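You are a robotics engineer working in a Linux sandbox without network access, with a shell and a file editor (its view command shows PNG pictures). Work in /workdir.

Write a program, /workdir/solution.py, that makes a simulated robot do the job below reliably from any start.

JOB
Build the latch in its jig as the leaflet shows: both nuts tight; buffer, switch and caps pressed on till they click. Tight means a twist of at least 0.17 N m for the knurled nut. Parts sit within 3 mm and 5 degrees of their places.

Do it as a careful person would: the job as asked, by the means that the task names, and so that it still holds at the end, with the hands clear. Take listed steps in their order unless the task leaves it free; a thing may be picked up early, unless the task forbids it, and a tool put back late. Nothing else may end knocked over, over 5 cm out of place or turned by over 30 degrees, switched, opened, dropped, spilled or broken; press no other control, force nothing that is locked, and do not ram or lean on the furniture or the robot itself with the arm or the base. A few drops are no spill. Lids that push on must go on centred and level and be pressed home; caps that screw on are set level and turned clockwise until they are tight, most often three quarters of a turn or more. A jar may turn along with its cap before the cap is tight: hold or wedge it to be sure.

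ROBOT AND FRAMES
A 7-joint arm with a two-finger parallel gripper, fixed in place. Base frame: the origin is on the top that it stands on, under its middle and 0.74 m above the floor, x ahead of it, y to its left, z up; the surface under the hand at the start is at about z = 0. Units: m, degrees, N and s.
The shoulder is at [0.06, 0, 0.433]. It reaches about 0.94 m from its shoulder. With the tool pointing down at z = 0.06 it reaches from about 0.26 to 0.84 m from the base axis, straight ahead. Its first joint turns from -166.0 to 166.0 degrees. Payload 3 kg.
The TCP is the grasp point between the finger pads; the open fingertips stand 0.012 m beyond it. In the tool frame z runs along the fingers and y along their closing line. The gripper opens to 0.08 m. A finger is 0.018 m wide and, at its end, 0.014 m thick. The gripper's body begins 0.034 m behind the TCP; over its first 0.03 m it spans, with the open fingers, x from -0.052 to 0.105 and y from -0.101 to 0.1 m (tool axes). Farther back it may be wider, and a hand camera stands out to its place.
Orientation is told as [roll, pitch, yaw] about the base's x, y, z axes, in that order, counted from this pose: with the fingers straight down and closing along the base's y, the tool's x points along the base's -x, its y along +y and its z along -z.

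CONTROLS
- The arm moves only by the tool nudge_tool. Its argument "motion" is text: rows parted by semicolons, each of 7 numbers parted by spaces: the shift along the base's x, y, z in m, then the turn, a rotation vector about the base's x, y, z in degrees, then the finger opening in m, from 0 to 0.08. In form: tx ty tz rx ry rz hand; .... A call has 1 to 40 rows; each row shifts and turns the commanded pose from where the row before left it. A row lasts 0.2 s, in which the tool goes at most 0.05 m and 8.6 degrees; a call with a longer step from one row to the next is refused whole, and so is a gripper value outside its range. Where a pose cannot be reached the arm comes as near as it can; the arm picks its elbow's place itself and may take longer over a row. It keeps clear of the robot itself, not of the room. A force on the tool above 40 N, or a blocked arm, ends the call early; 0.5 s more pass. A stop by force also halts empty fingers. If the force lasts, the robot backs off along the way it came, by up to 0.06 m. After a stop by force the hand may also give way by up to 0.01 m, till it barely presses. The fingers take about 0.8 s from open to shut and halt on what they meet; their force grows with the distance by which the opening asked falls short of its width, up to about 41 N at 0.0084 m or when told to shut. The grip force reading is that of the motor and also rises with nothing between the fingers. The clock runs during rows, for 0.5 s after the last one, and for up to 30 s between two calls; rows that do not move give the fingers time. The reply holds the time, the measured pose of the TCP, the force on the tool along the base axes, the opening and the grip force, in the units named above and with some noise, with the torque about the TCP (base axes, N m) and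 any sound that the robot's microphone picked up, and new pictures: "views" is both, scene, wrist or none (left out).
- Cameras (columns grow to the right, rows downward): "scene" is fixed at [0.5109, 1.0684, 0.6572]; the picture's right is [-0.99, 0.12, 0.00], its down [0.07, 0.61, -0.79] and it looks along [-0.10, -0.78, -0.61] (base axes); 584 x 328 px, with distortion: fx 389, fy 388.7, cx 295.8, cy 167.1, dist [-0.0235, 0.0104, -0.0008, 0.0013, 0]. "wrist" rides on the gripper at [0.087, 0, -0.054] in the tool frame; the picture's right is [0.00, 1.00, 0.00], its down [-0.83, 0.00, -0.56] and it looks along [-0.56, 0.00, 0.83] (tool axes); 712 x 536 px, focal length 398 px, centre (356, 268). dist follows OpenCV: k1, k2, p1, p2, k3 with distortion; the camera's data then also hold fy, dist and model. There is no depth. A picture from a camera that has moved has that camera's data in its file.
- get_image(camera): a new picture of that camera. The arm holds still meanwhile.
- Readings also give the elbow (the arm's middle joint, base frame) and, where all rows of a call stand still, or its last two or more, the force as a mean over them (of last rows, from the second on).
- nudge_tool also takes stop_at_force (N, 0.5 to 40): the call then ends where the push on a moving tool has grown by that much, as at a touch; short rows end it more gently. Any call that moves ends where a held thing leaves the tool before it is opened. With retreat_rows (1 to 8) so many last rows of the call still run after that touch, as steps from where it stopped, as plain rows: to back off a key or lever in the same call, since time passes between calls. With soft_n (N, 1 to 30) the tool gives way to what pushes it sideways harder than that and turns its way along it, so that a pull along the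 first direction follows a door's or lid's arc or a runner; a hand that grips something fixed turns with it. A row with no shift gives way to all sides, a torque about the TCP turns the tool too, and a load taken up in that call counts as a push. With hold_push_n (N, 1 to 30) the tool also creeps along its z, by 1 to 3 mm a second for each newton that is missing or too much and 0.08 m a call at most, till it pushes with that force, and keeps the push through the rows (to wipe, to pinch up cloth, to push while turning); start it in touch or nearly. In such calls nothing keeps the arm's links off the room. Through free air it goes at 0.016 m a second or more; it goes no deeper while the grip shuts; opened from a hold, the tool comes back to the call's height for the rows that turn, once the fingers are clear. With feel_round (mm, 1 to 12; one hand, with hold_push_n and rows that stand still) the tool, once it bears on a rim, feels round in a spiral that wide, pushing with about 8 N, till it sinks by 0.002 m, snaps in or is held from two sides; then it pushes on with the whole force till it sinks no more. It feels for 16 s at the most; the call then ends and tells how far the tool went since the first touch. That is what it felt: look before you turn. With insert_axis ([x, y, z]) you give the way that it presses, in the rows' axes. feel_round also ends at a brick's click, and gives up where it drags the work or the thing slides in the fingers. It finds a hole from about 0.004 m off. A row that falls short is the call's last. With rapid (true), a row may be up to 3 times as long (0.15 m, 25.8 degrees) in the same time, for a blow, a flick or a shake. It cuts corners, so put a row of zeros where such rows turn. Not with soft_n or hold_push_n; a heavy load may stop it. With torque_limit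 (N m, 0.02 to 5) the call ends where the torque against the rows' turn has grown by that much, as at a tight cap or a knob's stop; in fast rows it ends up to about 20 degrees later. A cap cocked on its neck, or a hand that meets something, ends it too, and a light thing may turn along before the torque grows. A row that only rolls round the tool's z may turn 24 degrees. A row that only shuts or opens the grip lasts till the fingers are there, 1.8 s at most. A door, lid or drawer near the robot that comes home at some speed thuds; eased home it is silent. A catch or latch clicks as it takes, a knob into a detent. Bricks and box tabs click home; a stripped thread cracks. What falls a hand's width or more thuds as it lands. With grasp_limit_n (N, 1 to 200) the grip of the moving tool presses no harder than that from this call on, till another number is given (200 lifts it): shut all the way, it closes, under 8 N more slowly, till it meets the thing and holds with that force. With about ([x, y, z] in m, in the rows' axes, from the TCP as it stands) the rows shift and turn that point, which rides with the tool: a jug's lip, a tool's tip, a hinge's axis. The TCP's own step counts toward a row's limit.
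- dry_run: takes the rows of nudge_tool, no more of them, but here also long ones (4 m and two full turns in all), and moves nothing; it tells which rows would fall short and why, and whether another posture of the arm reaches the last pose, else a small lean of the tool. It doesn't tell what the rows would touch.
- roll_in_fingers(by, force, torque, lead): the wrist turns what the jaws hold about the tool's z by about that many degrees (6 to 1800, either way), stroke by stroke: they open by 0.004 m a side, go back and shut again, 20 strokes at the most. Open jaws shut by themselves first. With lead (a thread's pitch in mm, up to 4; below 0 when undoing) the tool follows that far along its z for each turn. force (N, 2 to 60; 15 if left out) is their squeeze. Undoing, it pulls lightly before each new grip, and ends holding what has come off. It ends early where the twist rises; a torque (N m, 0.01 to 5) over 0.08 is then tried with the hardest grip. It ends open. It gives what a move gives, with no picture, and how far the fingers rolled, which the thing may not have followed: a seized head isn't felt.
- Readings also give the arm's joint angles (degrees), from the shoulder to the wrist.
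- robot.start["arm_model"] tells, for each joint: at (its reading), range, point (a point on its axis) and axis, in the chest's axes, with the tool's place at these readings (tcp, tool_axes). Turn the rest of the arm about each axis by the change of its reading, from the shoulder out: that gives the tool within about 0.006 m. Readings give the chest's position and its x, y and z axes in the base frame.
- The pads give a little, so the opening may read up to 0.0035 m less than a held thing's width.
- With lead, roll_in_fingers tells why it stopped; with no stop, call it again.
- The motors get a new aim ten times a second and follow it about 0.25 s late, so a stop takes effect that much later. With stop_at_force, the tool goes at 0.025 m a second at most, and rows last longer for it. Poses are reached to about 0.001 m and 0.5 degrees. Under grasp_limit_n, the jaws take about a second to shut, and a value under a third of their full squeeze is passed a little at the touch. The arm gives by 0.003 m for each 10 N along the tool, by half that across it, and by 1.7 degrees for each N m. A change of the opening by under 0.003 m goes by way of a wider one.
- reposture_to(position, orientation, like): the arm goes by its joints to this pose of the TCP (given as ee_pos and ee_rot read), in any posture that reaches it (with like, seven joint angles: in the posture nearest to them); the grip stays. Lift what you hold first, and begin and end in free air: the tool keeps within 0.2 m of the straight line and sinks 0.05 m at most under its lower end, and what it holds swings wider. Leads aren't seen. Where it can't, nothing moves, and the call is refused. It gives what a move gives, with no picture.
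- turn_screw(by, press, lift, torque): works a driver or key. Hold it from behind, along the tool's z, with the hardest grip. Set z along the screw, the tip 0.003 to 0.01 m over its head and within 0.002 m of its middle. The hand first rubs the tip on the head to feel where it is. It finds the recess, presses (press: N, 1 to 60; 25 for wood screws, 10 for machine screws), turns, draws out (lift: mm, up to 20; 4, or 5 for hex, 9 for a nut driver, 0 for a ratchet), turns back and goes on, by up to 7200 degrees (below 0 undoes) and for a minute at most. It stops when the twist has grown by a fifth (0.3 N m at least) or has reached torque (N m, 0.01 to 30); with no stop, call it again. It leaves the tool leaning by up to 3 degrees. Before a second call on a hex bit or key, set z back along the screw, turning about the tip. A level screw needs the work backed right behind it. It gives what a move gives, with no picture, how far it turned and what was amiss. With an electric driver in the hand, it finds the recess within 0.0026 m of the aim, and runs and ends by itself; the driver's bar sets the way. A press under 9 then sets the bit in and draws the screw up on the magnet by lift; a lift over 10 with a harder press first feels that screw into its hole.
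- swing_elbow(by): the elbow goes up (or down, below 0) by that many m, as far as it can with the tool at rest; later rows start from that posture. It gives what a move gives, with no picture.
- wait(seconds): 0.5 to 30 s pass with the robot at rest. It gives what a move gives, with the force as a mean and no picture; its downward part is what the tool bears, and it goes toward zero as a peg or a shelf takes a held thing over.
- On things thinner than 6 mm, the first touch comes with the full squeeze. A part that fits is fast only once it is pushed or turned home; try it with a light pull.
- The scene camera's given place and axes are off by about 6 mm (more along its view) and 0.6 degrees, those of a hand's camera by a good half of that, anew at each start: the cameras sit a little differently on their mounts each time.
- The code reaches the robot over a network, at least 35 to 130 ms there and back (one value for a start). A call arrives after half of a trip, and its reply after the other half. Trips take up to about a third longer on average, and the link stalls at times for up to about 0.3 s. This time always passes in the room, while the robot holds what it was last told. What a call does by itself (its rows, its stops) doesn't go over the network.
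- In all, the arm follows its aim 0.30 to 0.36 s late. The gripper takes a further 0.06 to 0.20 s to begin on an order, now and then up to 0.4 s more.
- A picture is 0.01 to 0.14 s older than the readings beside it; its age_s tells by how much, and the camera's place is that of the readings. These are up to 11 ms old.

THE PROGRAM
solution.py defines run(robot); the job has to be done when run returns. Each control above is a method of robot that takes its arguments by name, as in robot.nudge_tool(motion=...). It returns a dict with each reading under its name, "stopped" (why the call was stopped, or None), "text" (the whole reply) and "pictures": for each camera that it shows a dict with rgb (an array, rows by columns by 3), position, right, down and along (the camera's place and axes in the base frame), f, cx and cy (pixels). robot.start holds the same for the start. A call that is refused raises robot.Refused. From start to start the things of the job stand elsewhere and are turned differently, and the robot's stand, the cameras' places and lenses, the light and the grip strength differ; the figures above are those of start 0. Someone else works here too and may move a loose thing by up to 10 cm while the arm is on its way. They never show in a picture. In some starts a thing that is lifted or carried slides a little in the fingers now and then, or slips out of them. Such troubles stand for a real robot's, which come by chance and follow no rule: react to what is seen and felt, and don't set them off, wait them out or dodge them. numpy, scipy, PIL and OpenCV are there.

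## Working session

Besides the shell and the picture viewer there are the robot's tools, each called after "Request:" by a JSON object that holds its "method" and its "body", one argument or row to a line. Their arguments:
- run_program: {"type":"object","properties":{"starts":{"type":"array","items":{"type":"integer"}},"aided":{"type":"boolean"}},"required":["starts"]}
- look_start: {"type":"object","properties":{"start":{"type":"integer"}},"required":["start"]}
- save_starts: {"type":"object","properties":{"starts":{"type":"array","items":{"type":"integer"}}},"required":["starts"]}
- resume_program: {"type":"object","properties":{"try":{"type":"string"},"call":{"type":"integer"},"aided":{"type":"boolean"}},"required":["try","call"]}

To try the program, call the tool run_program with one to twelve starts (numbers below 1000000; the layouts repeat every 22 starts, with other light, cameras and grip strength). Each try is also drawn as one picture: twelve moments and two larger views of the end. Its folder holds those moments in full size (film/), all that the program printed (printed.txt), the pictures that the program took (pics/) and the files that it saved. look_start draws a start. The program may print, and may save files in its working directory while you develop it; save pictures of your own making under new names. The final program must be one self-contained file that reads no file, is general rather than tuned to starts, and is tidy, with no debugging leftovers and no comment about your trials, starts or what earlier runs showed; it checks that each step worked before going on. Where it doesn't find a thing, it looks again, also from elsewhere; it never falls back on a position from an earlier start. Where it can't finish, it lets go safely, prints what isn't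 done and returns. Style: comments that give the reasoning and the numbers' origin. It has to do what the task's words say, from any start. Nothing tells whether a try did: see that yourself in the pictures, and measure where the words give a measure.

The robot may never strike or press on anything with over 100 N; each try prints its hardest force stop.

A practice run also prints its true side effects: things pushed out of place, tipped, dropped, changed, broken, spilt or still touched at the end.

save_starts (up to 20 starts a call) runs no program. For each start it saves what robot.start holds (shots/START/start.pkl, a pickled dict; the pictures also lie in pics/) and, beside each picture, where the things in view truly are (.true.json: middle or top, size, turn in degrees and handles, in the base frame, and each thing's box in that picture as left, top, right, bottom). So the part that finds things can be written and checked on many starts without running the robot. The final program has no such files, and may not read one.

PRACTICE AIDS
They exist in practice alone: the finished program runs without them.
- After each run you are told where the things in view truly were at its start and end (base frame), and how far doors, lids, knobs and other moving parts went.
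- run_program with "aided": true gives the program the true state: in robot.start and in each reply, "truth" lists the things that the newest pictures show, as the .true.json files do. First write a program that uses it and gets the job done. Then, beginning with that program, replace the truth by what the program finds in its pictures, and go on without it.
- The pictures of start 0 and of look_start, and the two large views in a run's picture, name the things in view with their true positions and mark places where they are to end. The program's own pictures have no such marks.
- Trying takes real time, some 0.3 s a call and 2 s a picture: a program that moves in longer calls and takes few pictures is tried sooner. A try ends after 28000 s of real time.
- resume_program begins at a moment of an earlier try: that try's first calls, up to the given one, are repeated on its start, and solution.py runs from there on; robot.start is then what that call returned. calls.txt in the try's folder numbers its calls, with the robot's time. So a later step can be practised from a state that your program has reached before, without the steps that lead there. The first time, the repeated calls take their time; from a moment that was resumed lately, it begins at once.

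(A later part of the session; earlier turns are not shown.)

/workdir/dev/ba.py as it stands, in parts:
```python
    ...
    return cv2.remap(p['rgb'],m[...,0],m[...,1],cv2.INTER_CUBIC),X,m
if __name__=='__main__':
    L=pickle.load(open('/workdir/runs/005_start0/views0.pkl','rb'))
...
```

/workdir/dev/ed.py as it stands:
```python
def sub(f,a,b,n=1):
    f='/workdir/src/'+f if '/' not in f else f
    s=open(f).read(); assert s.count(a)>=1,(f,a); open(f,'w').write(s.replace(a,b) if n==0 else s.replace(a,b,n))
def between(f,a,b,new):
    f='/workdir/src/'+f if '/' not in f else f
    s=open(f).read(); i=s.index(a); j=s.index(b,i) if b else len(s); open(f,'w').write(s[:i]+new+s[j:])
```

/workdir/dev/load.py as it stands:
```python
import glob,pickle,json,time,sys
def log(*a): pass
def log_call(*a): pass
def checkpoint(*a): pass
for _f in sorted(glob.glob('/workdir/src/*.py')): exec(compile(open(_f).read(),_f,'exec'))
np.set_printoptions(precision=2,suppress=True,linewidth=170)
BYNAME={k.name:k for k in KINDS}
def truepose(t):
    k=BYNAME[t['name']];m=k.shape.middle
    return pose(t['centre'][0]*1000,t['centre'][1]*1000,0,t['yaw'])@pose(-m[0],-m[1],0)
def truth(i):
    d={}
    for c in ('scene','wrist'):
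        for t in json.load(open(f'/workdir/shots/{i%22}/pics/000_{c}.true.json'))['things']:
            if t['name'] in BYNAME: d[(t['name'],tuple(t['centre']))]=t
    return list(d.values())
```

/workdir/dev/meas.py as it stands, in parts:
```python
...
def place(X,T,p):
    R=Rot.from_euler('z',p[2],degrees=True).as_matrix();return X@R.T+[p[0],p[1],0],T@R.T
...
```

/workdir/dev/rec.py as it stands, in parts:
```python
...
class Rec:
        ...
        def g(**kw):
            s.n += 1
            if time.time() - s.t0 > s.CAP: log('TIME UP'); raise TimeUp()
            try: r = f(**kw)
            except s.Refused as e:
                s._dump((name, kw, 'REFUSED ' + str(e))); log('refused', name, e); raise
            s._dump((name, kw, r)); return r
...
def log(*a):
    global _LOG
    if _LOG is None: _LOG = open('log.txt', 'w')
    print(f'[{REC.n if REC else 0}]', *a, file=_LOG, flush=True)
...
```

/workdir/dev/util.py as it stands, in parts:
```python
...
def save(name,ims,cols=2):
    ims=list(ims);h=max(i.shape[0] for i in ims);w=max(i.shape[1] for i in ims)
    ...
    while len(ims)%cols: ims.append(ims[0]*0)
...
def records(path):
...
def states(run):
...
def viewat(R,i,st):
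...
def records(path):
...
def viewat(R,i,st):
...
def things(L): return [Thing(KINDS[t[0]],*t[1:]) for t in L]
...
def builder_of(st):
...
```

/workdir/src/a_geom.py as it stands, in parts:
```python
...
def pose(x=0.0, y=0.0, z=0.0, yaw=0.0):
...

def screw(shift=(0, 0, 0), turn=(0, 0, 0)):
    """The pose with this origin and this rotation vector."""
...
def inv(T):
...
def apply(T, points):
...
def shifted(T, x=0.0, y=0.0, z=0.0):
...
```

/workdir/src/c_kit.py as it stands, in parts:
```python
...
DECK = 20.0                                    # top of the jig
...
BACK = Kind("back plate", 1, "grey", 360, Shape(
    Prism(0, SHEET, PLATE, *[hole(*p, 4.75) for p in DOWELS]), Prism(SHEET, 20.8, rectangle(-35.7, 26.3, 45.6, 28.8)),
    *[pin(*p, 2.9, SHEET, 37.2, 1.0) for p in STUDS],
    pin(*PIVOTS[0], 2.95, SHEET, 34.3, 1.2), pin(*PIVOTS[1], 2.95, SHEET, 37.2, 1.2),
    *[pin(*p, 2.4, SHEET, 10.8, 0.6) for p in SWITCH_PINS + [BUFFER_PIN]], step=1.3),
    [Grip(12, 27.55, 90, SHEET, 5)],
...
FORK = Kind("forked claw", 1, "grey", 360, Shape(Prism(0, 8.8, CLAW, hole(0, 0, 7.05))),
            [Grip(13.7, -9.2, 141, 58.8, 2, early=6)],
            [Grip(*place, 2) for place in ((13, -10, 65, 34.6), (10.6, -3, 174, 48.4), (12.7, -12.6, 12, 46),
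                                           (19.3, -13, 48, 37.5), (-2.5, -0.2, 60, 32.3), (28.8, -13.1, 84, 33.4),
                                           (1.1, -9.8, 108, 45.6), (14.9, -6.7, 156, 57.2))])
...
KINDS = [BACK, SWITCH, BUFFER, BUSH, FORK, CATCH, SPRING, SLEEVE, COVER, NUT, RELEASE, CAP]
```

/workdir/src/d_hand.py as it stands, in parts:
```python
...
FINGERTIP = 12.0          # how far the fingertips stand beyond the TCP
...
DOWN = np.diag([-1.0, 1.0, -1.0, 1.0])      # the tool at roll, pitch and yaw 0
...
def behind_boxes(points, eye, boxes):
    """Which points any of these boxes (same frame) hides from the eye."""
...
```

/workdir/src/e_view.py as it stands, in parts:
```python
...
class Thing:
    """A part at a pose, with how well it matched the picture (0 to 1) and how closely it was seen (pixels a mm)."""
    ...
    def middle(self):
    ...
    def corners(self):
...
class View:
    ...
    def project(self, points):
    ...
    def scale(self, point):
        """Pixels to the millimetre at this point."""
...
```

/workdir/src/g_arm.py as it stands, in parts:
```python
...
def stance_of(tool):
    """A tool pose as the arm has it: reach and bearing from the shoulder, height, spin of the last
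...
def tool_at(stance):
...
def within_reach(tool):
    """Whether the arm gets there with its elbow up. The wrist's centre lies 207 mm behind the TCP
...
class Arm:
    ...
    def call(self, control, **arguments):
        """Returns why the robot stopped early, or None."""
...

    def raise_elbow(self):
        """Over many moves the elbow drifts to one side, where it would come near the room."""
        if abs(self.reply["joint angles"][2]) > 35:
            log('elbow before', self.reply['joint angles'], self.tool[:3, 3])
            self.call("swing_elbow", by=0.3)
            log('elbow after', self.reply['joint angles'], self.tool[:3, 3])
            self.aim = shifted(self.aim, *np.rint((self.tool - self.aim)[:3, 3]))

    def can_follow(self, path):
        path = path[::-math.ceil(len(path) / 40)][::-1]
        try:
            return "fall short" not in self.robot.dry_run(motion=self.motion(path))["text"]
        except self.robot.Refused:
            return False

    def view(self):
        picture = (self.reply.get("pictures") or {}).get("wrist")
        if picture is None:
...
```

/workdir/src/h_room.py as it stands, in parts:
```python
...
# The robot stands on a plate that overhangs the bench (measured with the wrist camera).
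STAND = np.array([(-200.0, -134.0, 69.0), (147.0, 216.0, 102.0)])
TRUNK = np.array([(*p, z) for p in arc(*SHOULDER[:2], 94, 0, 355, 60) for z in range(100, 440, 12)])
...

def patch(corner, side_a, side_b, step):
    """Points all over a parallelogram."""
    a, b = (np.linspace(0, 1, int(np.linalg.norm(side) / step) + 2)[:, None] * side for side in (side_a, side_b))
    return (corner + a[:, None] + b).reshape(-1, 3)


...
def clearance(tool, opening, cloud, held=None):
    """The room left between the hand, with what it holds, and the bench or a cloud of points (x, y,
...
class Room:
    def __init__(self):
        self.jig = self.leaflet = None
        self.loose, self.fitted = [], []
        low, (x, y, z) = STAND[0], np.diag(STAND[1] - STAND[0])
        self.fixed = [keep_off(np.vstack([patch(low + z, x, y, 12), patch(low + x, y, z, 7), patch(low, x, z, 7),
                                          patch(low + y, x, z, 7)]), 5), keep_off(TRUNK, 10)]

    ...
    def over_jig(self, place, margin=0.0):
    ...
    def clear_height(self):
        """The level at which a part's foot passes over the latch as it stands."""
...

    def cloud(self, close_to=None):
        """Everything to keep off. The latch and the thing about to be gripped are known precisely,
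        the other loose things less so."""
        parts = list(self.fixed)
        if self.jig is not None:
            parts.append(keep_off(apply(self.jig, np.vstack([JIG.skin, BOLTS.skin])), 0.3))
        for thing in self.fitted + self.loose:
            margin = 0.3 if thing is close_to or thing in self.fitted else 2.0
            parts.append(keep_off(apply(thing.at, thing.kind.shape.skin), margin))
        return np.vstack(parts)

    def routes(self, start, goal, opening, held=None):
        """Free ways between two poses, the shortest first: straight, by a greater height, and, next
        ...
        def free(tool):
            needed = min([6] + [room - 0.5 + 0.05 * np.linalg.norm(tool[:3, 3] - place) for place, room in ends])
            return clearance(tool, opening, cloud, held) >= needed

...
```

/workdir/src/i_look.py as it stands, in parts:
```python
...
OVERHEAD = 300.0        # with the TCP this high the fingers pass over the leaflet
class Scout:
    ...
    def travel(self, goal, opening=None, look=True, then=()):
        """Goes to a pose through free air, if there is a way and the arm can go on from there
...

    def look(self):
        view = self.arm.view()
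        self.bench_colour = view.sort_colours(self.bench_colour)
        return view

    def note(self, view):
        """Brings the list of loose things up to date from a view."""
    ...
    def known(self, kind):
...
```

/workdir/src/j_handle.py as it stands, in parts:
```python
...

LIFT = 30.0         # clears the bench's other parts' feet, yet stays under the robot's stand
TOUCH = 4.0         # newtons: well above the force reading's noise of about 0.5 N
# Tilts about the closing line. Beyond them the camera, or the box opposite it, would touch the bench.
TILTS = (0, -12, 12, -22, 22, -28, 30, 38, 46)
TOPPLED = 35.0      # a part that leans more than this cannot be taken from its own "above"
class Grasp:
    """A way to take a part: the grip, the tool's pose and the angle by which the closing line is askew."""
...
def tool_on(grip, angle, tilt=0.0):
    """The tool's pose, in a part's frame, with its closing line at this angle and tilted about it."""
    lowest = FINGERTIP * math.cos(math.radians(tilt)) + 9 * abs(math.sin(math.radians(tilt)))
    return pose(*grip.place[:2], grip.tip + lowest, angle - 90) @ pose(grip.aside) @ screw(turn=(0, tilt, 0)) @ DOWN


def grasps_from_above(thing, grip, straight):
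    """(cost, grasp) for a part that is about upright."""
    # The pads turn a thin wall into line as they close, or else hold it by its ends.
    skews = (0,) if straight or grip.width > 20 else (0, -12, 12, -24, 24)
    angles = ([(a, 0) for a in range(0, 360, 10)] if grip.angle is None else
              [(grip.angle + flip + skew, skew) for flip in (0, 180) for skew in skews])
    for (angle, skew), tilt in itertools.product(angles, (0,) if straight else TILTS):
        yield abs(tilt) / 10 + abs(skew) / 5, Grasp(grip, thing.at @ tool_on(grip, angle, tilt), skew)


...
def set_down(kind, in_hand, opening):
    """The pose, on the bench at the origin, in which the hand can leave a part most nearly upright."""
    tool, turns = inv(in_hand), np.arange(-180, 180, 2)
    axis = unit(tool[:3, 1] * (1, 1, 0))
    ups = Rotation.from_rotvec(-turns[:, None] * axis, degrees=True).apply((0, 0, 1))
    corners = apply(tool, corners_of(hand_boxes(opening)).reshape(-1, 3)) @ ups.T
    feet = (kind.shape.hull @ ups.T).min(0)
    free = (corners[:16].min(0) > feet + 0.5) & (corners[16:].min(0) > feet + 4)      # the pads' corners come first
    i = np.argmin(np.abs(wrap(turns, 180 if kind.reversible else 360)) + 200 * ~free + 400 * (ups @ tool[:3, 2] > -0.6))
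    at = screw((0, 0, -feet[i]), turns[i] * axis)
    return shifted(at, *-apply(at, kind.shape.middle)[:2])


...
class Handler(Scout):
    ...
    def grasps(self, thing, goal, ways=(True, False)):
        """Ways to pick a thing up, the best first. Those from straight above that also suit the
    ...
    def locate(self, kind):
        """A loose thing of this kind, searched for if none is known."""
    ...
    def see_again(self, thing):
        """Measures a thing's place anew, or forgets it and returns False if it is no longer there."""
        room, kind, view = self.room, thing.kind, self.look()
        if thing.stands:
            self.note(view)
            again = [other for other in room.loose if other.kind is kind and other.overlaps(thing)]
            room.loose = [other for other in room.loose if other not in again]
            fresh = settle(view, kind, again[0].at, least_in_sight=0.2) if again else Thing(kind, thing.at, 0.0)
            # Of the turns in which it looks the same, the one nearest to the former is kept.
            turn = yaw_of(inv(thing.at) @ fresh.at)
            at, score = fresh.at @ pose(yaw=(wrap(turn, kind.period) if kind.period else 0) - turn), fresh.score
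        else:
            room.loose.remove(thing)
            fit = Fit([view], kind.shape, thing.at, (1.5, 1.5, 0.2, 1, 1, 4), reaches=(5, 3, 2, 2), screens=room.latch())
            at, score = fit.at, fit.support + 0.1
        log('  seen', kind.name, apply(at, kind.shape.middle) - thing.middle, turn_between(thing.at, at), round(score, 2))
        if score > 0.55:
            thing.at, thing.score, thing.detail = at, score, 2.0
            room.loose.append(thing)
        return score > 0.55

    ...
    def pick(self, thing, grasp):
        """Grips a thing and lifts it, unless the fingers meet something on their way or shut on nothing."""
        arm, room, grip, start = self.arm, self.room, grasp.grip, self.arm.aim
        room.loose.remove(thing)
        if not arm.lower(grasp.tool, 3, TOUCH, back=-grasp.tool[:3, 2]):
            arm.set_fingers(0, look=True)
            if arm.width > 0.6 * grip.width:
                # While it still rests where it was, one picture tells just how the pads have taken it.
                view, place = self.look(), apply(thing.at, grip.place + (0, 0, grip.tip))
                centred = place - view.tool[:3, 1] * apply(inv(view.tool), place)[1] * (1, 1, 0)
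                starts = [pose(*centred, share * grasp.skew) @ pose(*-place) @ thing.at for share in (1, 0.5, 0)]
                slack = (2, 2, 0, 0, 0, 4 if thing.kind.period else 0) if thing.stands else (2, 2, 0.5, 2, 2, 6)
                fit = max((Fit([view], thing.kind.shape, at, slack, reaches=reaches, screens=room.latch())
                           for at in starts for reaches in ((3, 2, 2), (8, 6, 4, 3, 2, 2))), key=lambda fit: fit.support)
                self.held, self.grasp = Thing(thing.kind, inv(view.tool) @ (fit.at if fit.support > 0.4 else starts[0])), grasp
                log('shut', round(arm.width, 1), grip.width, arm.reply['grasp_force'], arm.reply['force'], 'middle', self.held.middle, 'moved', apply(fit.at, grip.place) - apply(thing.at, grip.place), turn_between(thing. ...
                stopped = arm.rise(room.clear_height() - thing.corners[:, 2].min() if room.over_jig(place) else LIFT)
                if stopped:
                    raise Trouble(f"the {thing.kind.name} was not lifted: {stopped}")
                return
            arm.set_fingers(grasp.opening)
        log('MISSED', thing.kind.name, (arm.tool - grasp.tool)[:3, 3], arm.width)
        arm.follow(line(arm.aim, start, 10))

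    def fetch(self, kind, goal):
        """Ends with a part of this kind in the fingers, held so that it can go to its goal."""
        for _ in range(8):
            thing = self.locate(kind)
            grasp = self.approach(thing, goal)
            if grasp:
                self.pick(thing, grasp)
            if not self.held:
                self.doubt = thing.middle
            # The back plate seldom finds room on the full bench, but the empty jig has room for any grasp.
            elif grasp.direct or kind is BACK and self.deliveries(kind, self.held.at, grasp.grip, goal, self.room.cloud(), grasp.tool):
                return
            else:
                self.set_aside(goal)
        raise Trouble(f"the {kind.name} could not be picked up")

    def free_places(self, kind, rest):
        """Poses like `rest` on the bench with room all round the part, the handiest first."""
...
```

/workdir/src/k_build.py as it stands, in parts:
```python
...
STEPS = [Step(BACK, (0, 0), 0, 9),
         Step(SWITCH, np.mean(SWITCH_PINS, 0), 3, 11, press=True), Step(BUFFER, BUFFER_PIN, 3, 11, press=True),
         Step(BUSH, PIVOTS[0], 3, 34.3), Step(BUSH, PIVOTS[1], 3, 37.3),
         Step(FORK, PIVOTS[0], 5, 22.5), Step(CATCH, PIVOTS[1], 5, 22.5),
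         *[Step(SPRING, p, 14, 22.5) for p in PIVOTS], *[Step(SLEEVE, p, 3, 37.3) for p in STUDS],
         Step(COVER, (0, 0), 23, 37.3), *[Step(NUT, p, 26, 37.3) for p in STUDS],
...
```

View /workdir/pics/p2.png

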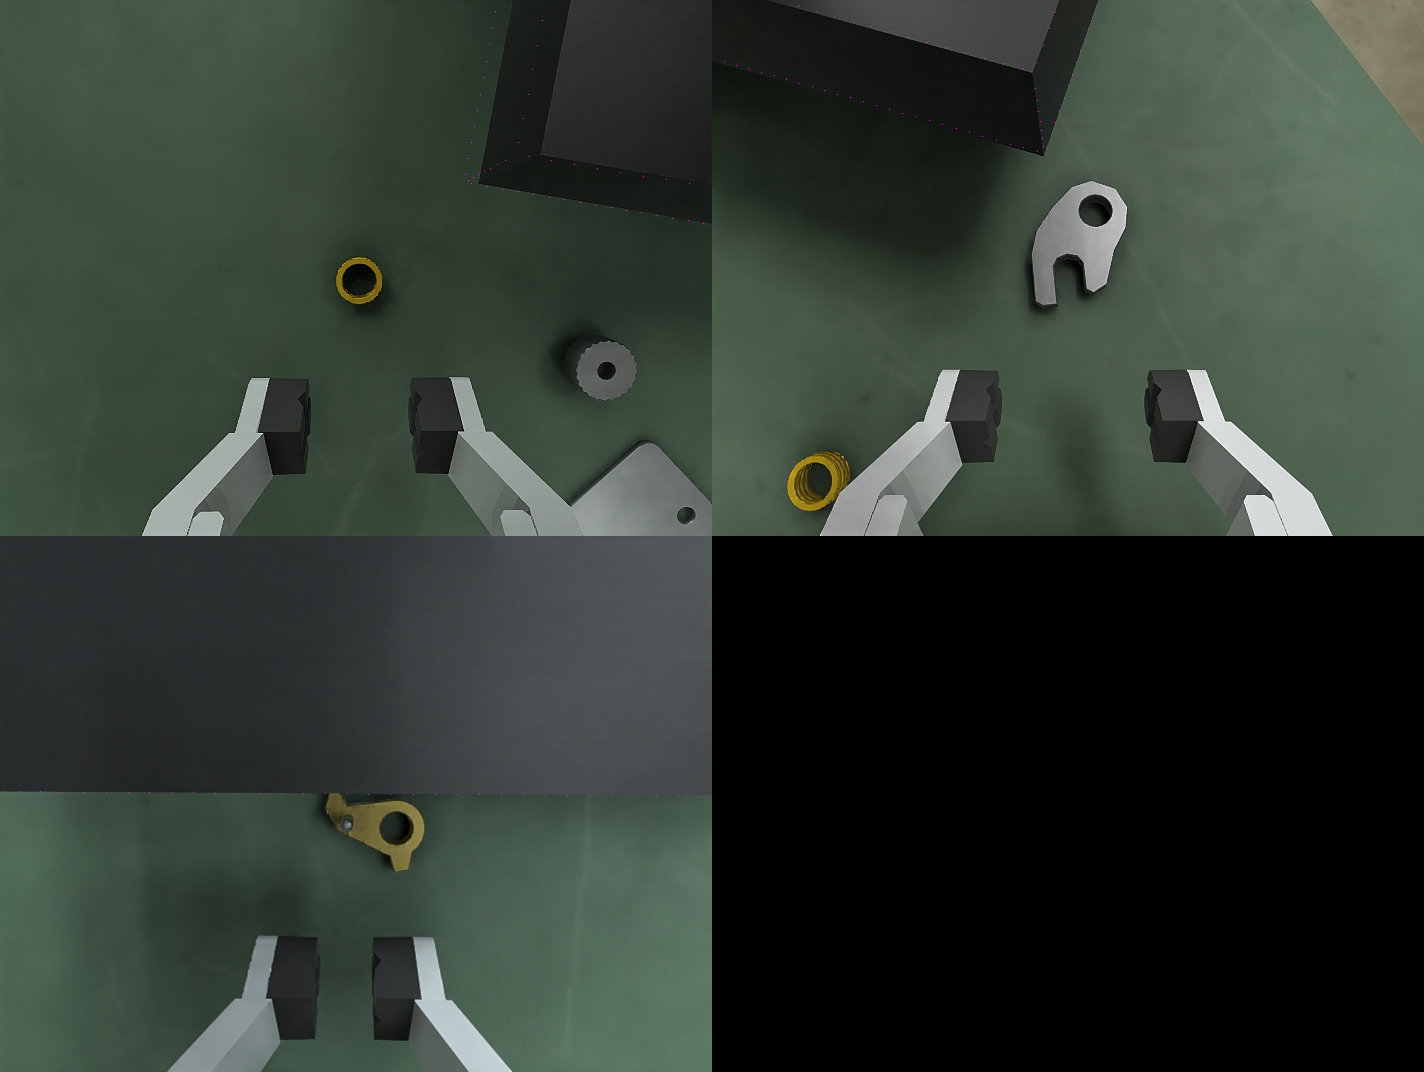

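```bash
cd /workdir; python3 - <<'E'
exec(open('dev/ed.py').read())
sub('h_room.py','-134.0, 69.0','-131.0, 69.0')
sub('h_room.py','''            needed = min([6] + [room - 0.5 + 0.05 * np.linalg.norm(tool[:3, 3] - place) for place, room in ends])''',
'''            # Near its ends the way may be as narrow as they are.
            needed = min([6] + [room - 0.5 + 0.05 * max(np.linalg.norm(tool[:3, 3] - place) - 50, 0) for place, room in ends])''')
sub('h_room.py','''    def cloud(self, close_to=None):''','''    def lift_for(self, thing):
        """How far to lift a part: clear of the latch's pins, or over its neighbours but not into the stand."""
        low, high = thing.corners.min(0), thing.corners.max(0)
        if self.over_jig(thing.corners).any():
            return self.clear_height() - low[2]
        roofed = (low[:2] < STAND[1, :2] + 5).all() and (high[:2] > STAND[0, :2] - 5).all()
        return min(LIFT, STAND[0, 2] - 6 - high[2]) if roofed else LIFT

    def cloud(self, close_to=None):''')
sub('h_room.py','''

def patch(''','''LIFT = 30.0         # takes a part over the others on the bench


def patch(''')
sub('j_handle.py','''LIFT = 30.0         # clears the bench's other parts' feet, yet stays under the robot's stand
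''','')
sub('j_handle.py','''room.clear_height() - thing.corners[:, 2].min() if room.over_jig(place) else LIFT)''','room.lift_for(thing))')
sub('j_handle.py','TILTS = (0, -12, 12, -22, 22, -28, 30, 38, 46)','TILTS = (0, -12, 12, -22, 22, -28, 30, 38, 46, 52, 58)')
between('j_handle.py','    lowest = FINGERTIP * math.cos','def grasps_from_above','''    c, s = math.cos(math.radians(tilt)), abs(math.sin(math.radians(tilt)))
    # At a steep tilt only the pads' lower corner is left to take the part, so that goes to the grip's place.
    return (pose(*grip.place[:2], grip.tip + FINGERTIP * c + 9 * s, angle - 90)
            @ pose(grip.aside + max(FINGERTIP * s - 9 * c, 0)) @ screw(turn=(0, tilt, 0)) @ DOWN)


''')
sub('j_handle.py','''        if thing.stands:
            self.note(view)''','''        if behind_boxes(apply(thing.at, kind.shape.skin), view.eye, STAND[None]).mean() > 0.4:
            return True
        if thing.stands:
            self.note(view)''')
sub('j_handle.py','''        """Measures a thing's place anew, or forgets it and returns False if it is no longer there."""''','''        """Measures a thing's place anew, unless the robot's stand hides it. If it is no longer there,
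        forgets it and returns False."""''')
sub('j_handle.py','ups @ tool[:3, 2] > -0.6','ups @ tool[:3, 2] > -0.5')
between('g_arm.py','    def raise_elbow','    def can_follow','''    def raise_elbow(self):
        """Over many moves the elbow drifts to one side, where it would come near the room."""
        _, forward, aside, *_ = self.reply["joint angles"]
        if abs(aside) > 35 and forward > 15:
            self.call("swing_elbow", by=0.3)
            self.aim = shifted(self.aim, *np.rint((self.tool - self.aim)[:3, 3]))

    def unwind(self):
        """Changes, at the same pose, to the posture in which the whole arm lies in one upright plane."""
        _, bearing, _, spin, *_ = stance_of(self.tool)
        log('unwind', self.reply['joint angles'])
        self.call("reposture_to", position=list(self.reply["ee_pos"]), orientation=list(self.reply["ee_rot"]),
                  like=[bearing, 0, 0, 130, 0, 50, -spin])
        self.aim = self.tool
        log('unwound', self.reply['joint angles'])

''')
sub('i_look.py','''    def look(self):''','''    def straighten(self):
        """Moves past the shoulder can leave the first and third joints turned against each other, with
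        the first near its stop. That is undone high over the jig, where the hand has room to swing."""
        if abs(self.arm.reply["joint angles"][2]) > 70:
            if self.travel(tool_at((420, stance_of(self.room.jig @ DOWN)[1], OVERHEAD + 50, 0, 0, 0)), look=False):
                self.arm.unwind()

    def look(self):''')
sub('j_handle.py','''            thing = self.locate(kind)
''','''            thing = self.locate(kind)
            self.straighten()
''')
E
cat > /tmp/t5.py <<'E'
exec(open('/workdir/dev/util.py').read())
def best(b,th,n=1):
    step=next(s for s in STEPS if s.kind is th.kind)
    return list(itertools.islice(b.grasps(th,b.room.jig@pose(*step.place,DECK+step.level),(False,)),n))
def show(G): return [(stance_of(g.tool).round().tolist(),g.grip.width,g.opening) for g in G]
st=[s for n,t,s in states('020_start24') if t=='trouble'][0];b=builder_of(st);th=b.known(FORK)[0];print(th.middle,show(best(b,th,3)))
st=[s for n,t,s in states('020_start38') if t=='survey'][0];b=builder_of(st);th=b.known(BACK)[0];g=best(b,th)[0];b.room.loose.remove(th);b.held=Thing(BACK,inv(g.tool)@th.at);b.arm.tool=shifted(g.tool,z=b.room.lift_for(th))
P=b.free_places(BACK,set_down(BACK,b.held.at,g.opening));n=0
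for at in P[::3]:
    tool=at@inv(b.held.at)
    if within_reach(tool) and clearance(tool,g.opening,b.room.cloud())>-1:
        print('38',stance_of(tool),len(next(b.room.routes(b.arm.tool,shifted(tool,z=30),6,b.held),[])));n+=1
        if n>2:break
# all true layouts: things near the stand
for l in range(22):
    T=truth(l);b.room=Room();b.room.jig=pose(2000,0);b.room.loose=[Thing(BYNAME[t['name']],truepose(t),1,2) for t in T];b.arm.tool=tool_at((400,0,200,0,0,0))
    for th in b.room.loose:
        d=np.linalg.norm(np.maximum(np.maximum(STAND[0,:2]-th.middle[:2],th.middle[:2]-STAND[1,:2]),0))
        if d<60: G=best(b,th,1);print(l,th.kind.name,th.middle[:2].round(),round(d),show(G))
E
OMP_NUM_THREADS=1 python3 /tmp/t5.py
```

```text
[107.18 212.95   4.4 ] []
38 [513.49 -38.91  30.    68.68 -35.4   13.82] 27
38 [517.75 -33.04  30.    92.81 -37.95  -1.86] 26
38 [494.93 -34.78  30.    94.54 -37.88  -3.01] 25
1 release lever [189. 127.] 42 [([180.0, 52.0, 19.0, -64.0, 47.0, 23.0], 3.0, 20.6)]
1 push cap [156. 249.] 34 [([267.0, 69.0, 19.0, -58.0, 25.0, 16.0], 16, 24.0)]
2 forked claw [150. 230.] 14 [([257.0, 65.0, 17.0, -48.0, 34.0, 31.0], 33.4, 41.4)]
2 pawl [179. -83.] 32 [([138.0, -37.0, 28.0, -0.0, 0.0, 58.0], 5, 13.0)]
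3 forked claw [147. 239.] 23 [([272.0, 71.0, 17.0, 14.0, -11.0, 45.0], 32.3, 40.3)]
3 pawl [ 14. 233.] 17 [([234.0, 98.0, 29.0, -8.0, 5.0, 38.0], 5, 13.0)]
7 coil spring [ 182. -154.] 42 [([196.0, -52.0, 16.0, -31.0, 11.0, 19.0], 19, 27.0)]
7 knurled nut [201. -52.] 54 [([153.0, -20.0, 24.0, 3.0, -3.0, 46.0], 24, 32.0)]
8 release lever [ 188. -111.] 41 [([176.0, -50.0, 20.0, 13.0, -11.0, 45.0], 15, 23.0)]
11 pawl [185. 153.] 38 [([184.0, 51.0, 29.0, -40.0, 25.0, 29.0], 5, 13.0)]
13 spacer sleeve [137. 220.] 4 [([235.0, 71.0, 24.0, 15.0, -12.0, 44.0], 14, 22.0)]
16 back plate [193. 105.] 46 [([176.0, 29.0, 30.0, 1.0, -1.0, 38.0], 6, 14.0)]
18 coil spring [195. 114.] 48 [([177.0, 40.0, 17.0, -14.0, 9.0, 37.0], 19, 27.0)]
18 knurled nut [200.  20.] 53 [([145.0, 8.0, 23.0, 2.0, -2.0, 52.0], 24, 32.0)]
20 spacer sleeve [122. 246.] 30 [([256.0, 76.0, 24.0, 1.0, -1.0, 46.0], 14, 22.0)]
20 coil spring [195. 196.] 48 [([238.0, 55.0, 17.0, -1.0, 1.0, 38.0], 19, 27.0)]
20 release lever [ 26. 261.] 45 [([256.0, 103.0, 19.0, 10.0, -9.0, 51.0], 15, 27.8)]
20 rubber buffer [154. 214.] 7 [([234.0, 66.0, 21.0, 13.0, -10.0, 45.0], 14, 22.0)]
21 release lever [179.  46.] 32 [([146.0, 30.0, 19.0, -38.0, 32.0, 41.0], 15, 23.0)]
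```

```bash
cd /workdir; python3 - <<'E'
exec(open('dev/ed.py').read())
sub('h_room.py',"patch(low + y, x, z, 7)]), 5)","patch(low + y, x, z, 7)]), 4)")
sub('h_room.py',"patch(low + z, x, y, 12)","patch(low + z, x, y, 9)")
sub('j_handle.py','''        yield abs(tilt) / 10 + abs(skew) / 5, Grasp(grip, thing.at @ tool_on(grip, angle, tilt), skew)
''','''        # Taking it a little higher up may get the camera over the robot's stand.
        for higher in (0, 2.5) if tilt > 45 else (0,):
            yield abs(tilt) / 10 + abs(skew) / 5 + higher, Grasp(grip, thing.at @ pose(z=higher) @ tool_on(grip, angle, tilt), skew)
''')
E
OMP_NUM_THREADS=1 python3 /tmp/t5.py | head -1
cat > /tmp/t6.py <<'E'
exec(open('/workdir/dev/util.py').read())
D=[]
for run in sorted(glob.glob('runs/020_*')):
    run=run[5:];R=records(run);S=states(run)
    for j,(n,t,st) in enumerate(S):
        if t!='drop':continue
        idx=[i for i in range(st['n0']+1,n+1) if isinstance(R[i][2],dict) and (R[i][2].get('pictures') or {}).get('wrist')]
        kind=KINDS[st['kind']];tr={}
        for i in idx:
            for x in R[i][2].get('truth',[]):
                if x['name']==kind.name: tr[tuple(x['centre'])]=x
        tr=[x for x in tr.values() if not any(np.linalg.norm(np.array(x['centre'])*1000-o.middle)<4 for o in things(st['loose']+st['fitted']))]
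        tr.sort(key=lambda x:np.linalg.norm(np.array(x['centre'][:2])*1000-st['where'][:2]))
        x=tr[0] if tr else None
        D.append(dict(run=run,idx=idx,st=st,truth=x))
        print(len(D)-1,run[4:],kind.name,st['latch'],len(idx),x and ((np.array(x['centre'])*1000-st['where']*(1,1,0)).round().tolist(),x['tilt'],x['yaw'],x['foot_top_z']))
pickle.dump(D,open('dev/drops020.pkl','wb'))
E
python3 /tmp/t6.py
```

```text
[107.18 212.95   4.4 ] []
0 start33 spacer sleeve True 3 ([44.0, 5.0, 7.0], 90, -96.0, [-0.003, 0.017])
1 start33 knurled nut True 3 ([-5.0, -32.0, 29.0], 171, -31.0, [0.019, 0.039])
2 start33 release lever True 3 ([-8.0, -12.0, 43.0], 58, 48.0, [0.004, 0.081])
3 start40 flanged bush True 3 ([-5.0, 10.0, 31.0], 101, -115.0, [0.015, 0.047])
4 start40 forked claw True 3 ([-48.0, 57.0, 15.0], 25, 10.0, [-0.003, 0.033])
5 start40 coil spring False 3 ([47.0, -19.0, 4.0], 180, 71.0, [0.0, 0.009])
6 start40 coil spring False 3 ([60.0, -24.0, 4.0], 180, -80.0, [0.0, 0.009])
7 start40 knurled nut False 3 ([-3.0, 3.0, 8.0], 0, 146.0, [0.0, 0.015])
8 start40 knurled nut False 3 ([55.0, -33.0, 8.0], 180, 36.0, [0.0, 0.015])
9 start40 release lever False 3 ([24.0, -30.0, 11.0], 0, 39.0, [0.0, 0.021])
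10 start40 push cap False 3 None
11 start41 forked claw True 3 ([44.0, -58.0, 5.0], 180, 17.0, [0.0, 0.009])
12 start41 coil spring True 3 ([12.0, 11.0, 27.0], 0, -78.0, [0.023, 0.032])
13 start41 coil spring False 3 ([-11.0, 12.0, 9.0], 147, -69.0, [-0.001, 0.019])
14 start41 spacer sleeve False 3 ([-46.0, 35.0, 10.0], 180, 144.0, [0.0, 0.02])
15 start41 spacer sleeve False 3 ([3.0, -4.0, 7.0], 90, -146.0, [-0.003, 0.017])
16 start41 knurled nut False 3 ([-37.0, 54.0, 8.0], 180, -111.0, [0.0, 0.015])
17 start41 knurled nut False 3 ([12.0, -43.0, 8.0], 180, 48.0, [0.0, 0.015])
18 start41 release lever False 3 ([24.0, 30.0, 11.0], 0, 141.0, [0.0, 0.021])
19 start41 push cap False 3 ([31.0, 17.0, 8.0], 90, 36.0, [-0.002, 0.019])
20 start41 push cap False 3 None
21 start41 cover plate True 3 ([-86.0, 70.0, 10.0], 0, -131.0, [0.0, 0.02])
22 start43 flanged bush True 3 ([-4.0, 92.0, 8.0], 102, 167.0, [-0.006, 0.023])
23 start43 pawl True 3 ([3.0, -9.0, 36.0], 7, 36.0, [0.02, 0.053])
24 start43 flanged bush False 3 ([84.0, 19.0, 8.0], 102, -33.0, [-0.006, 0.022])
25 start43 coil spring False 3 ([-288.0, 392.0, -736.0], 0, 90.0, [-0.74, -0.731])
26 start43 coil spring False 3 ([5.0, 5.0, 4.0], 0, 130.0, [0.0, 0.009])
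27 start43 spacer sleeve False 3 ([15.0, 0.0, 7.0], 90, 84.0, [-0.003, 0.017])
28 start43 spacer sleeve False 3 ([-71.0, 2.0, 7.0], 90, 84.0, [-0.002, 0.016])
29 start43 knurled nut False 3 ([-8.0, -58.0, 8.0], 180, 60.0, [0.0, 0.015])
30 start43 knurled nut False 3 ([65.0, 17.0, 8.0], 180, 161.0, [0.0, 0.015])
31 start43 release lever False 4 ([16.0, -33.0, 11.0], 0, 16.0, [0.0, 0.021])
32 start43 push cap False 3 None
```

```bash
cd /workdir; cat > /tmp/t7.py <<'E'
exec(open('/workdir/dev/util.py').read())
D=pickle.load(open('dev/drops020.pkl','rb'));RR={}
def views(d):
    R=RR.setdefault(d['run'],None) or records(d['run']);RR[d['run']]=R
    return [viewat(R,i,d['st']) for i in d['idx']]
if __name__=='__main__':
  ims=[]
  for k in (0,1,2,3,4,8,11,12,13,19,22,23):
    d=D[k];c=np.array(d['truth']['centre'])*1000
    for v in views(d)[:3]:
        p=v.project(c);h=int((KINDS[d['st']['kind']].shape.radius+14)*v.scale(c))
        ims.append(cv2.resize(cv2.getRectSubPix(v.rgb,(2*h,2*h),tuple(p)),(160,160),interpolation=cv2.INTER_CUBIC));cv2.putText(ims[-1],str(k),(2,14),0,0.5,(255,255,0))
  save('pics/p3.png',ims,9)
E
python3 /tmp/t7.py
```

```text
(no output)
```

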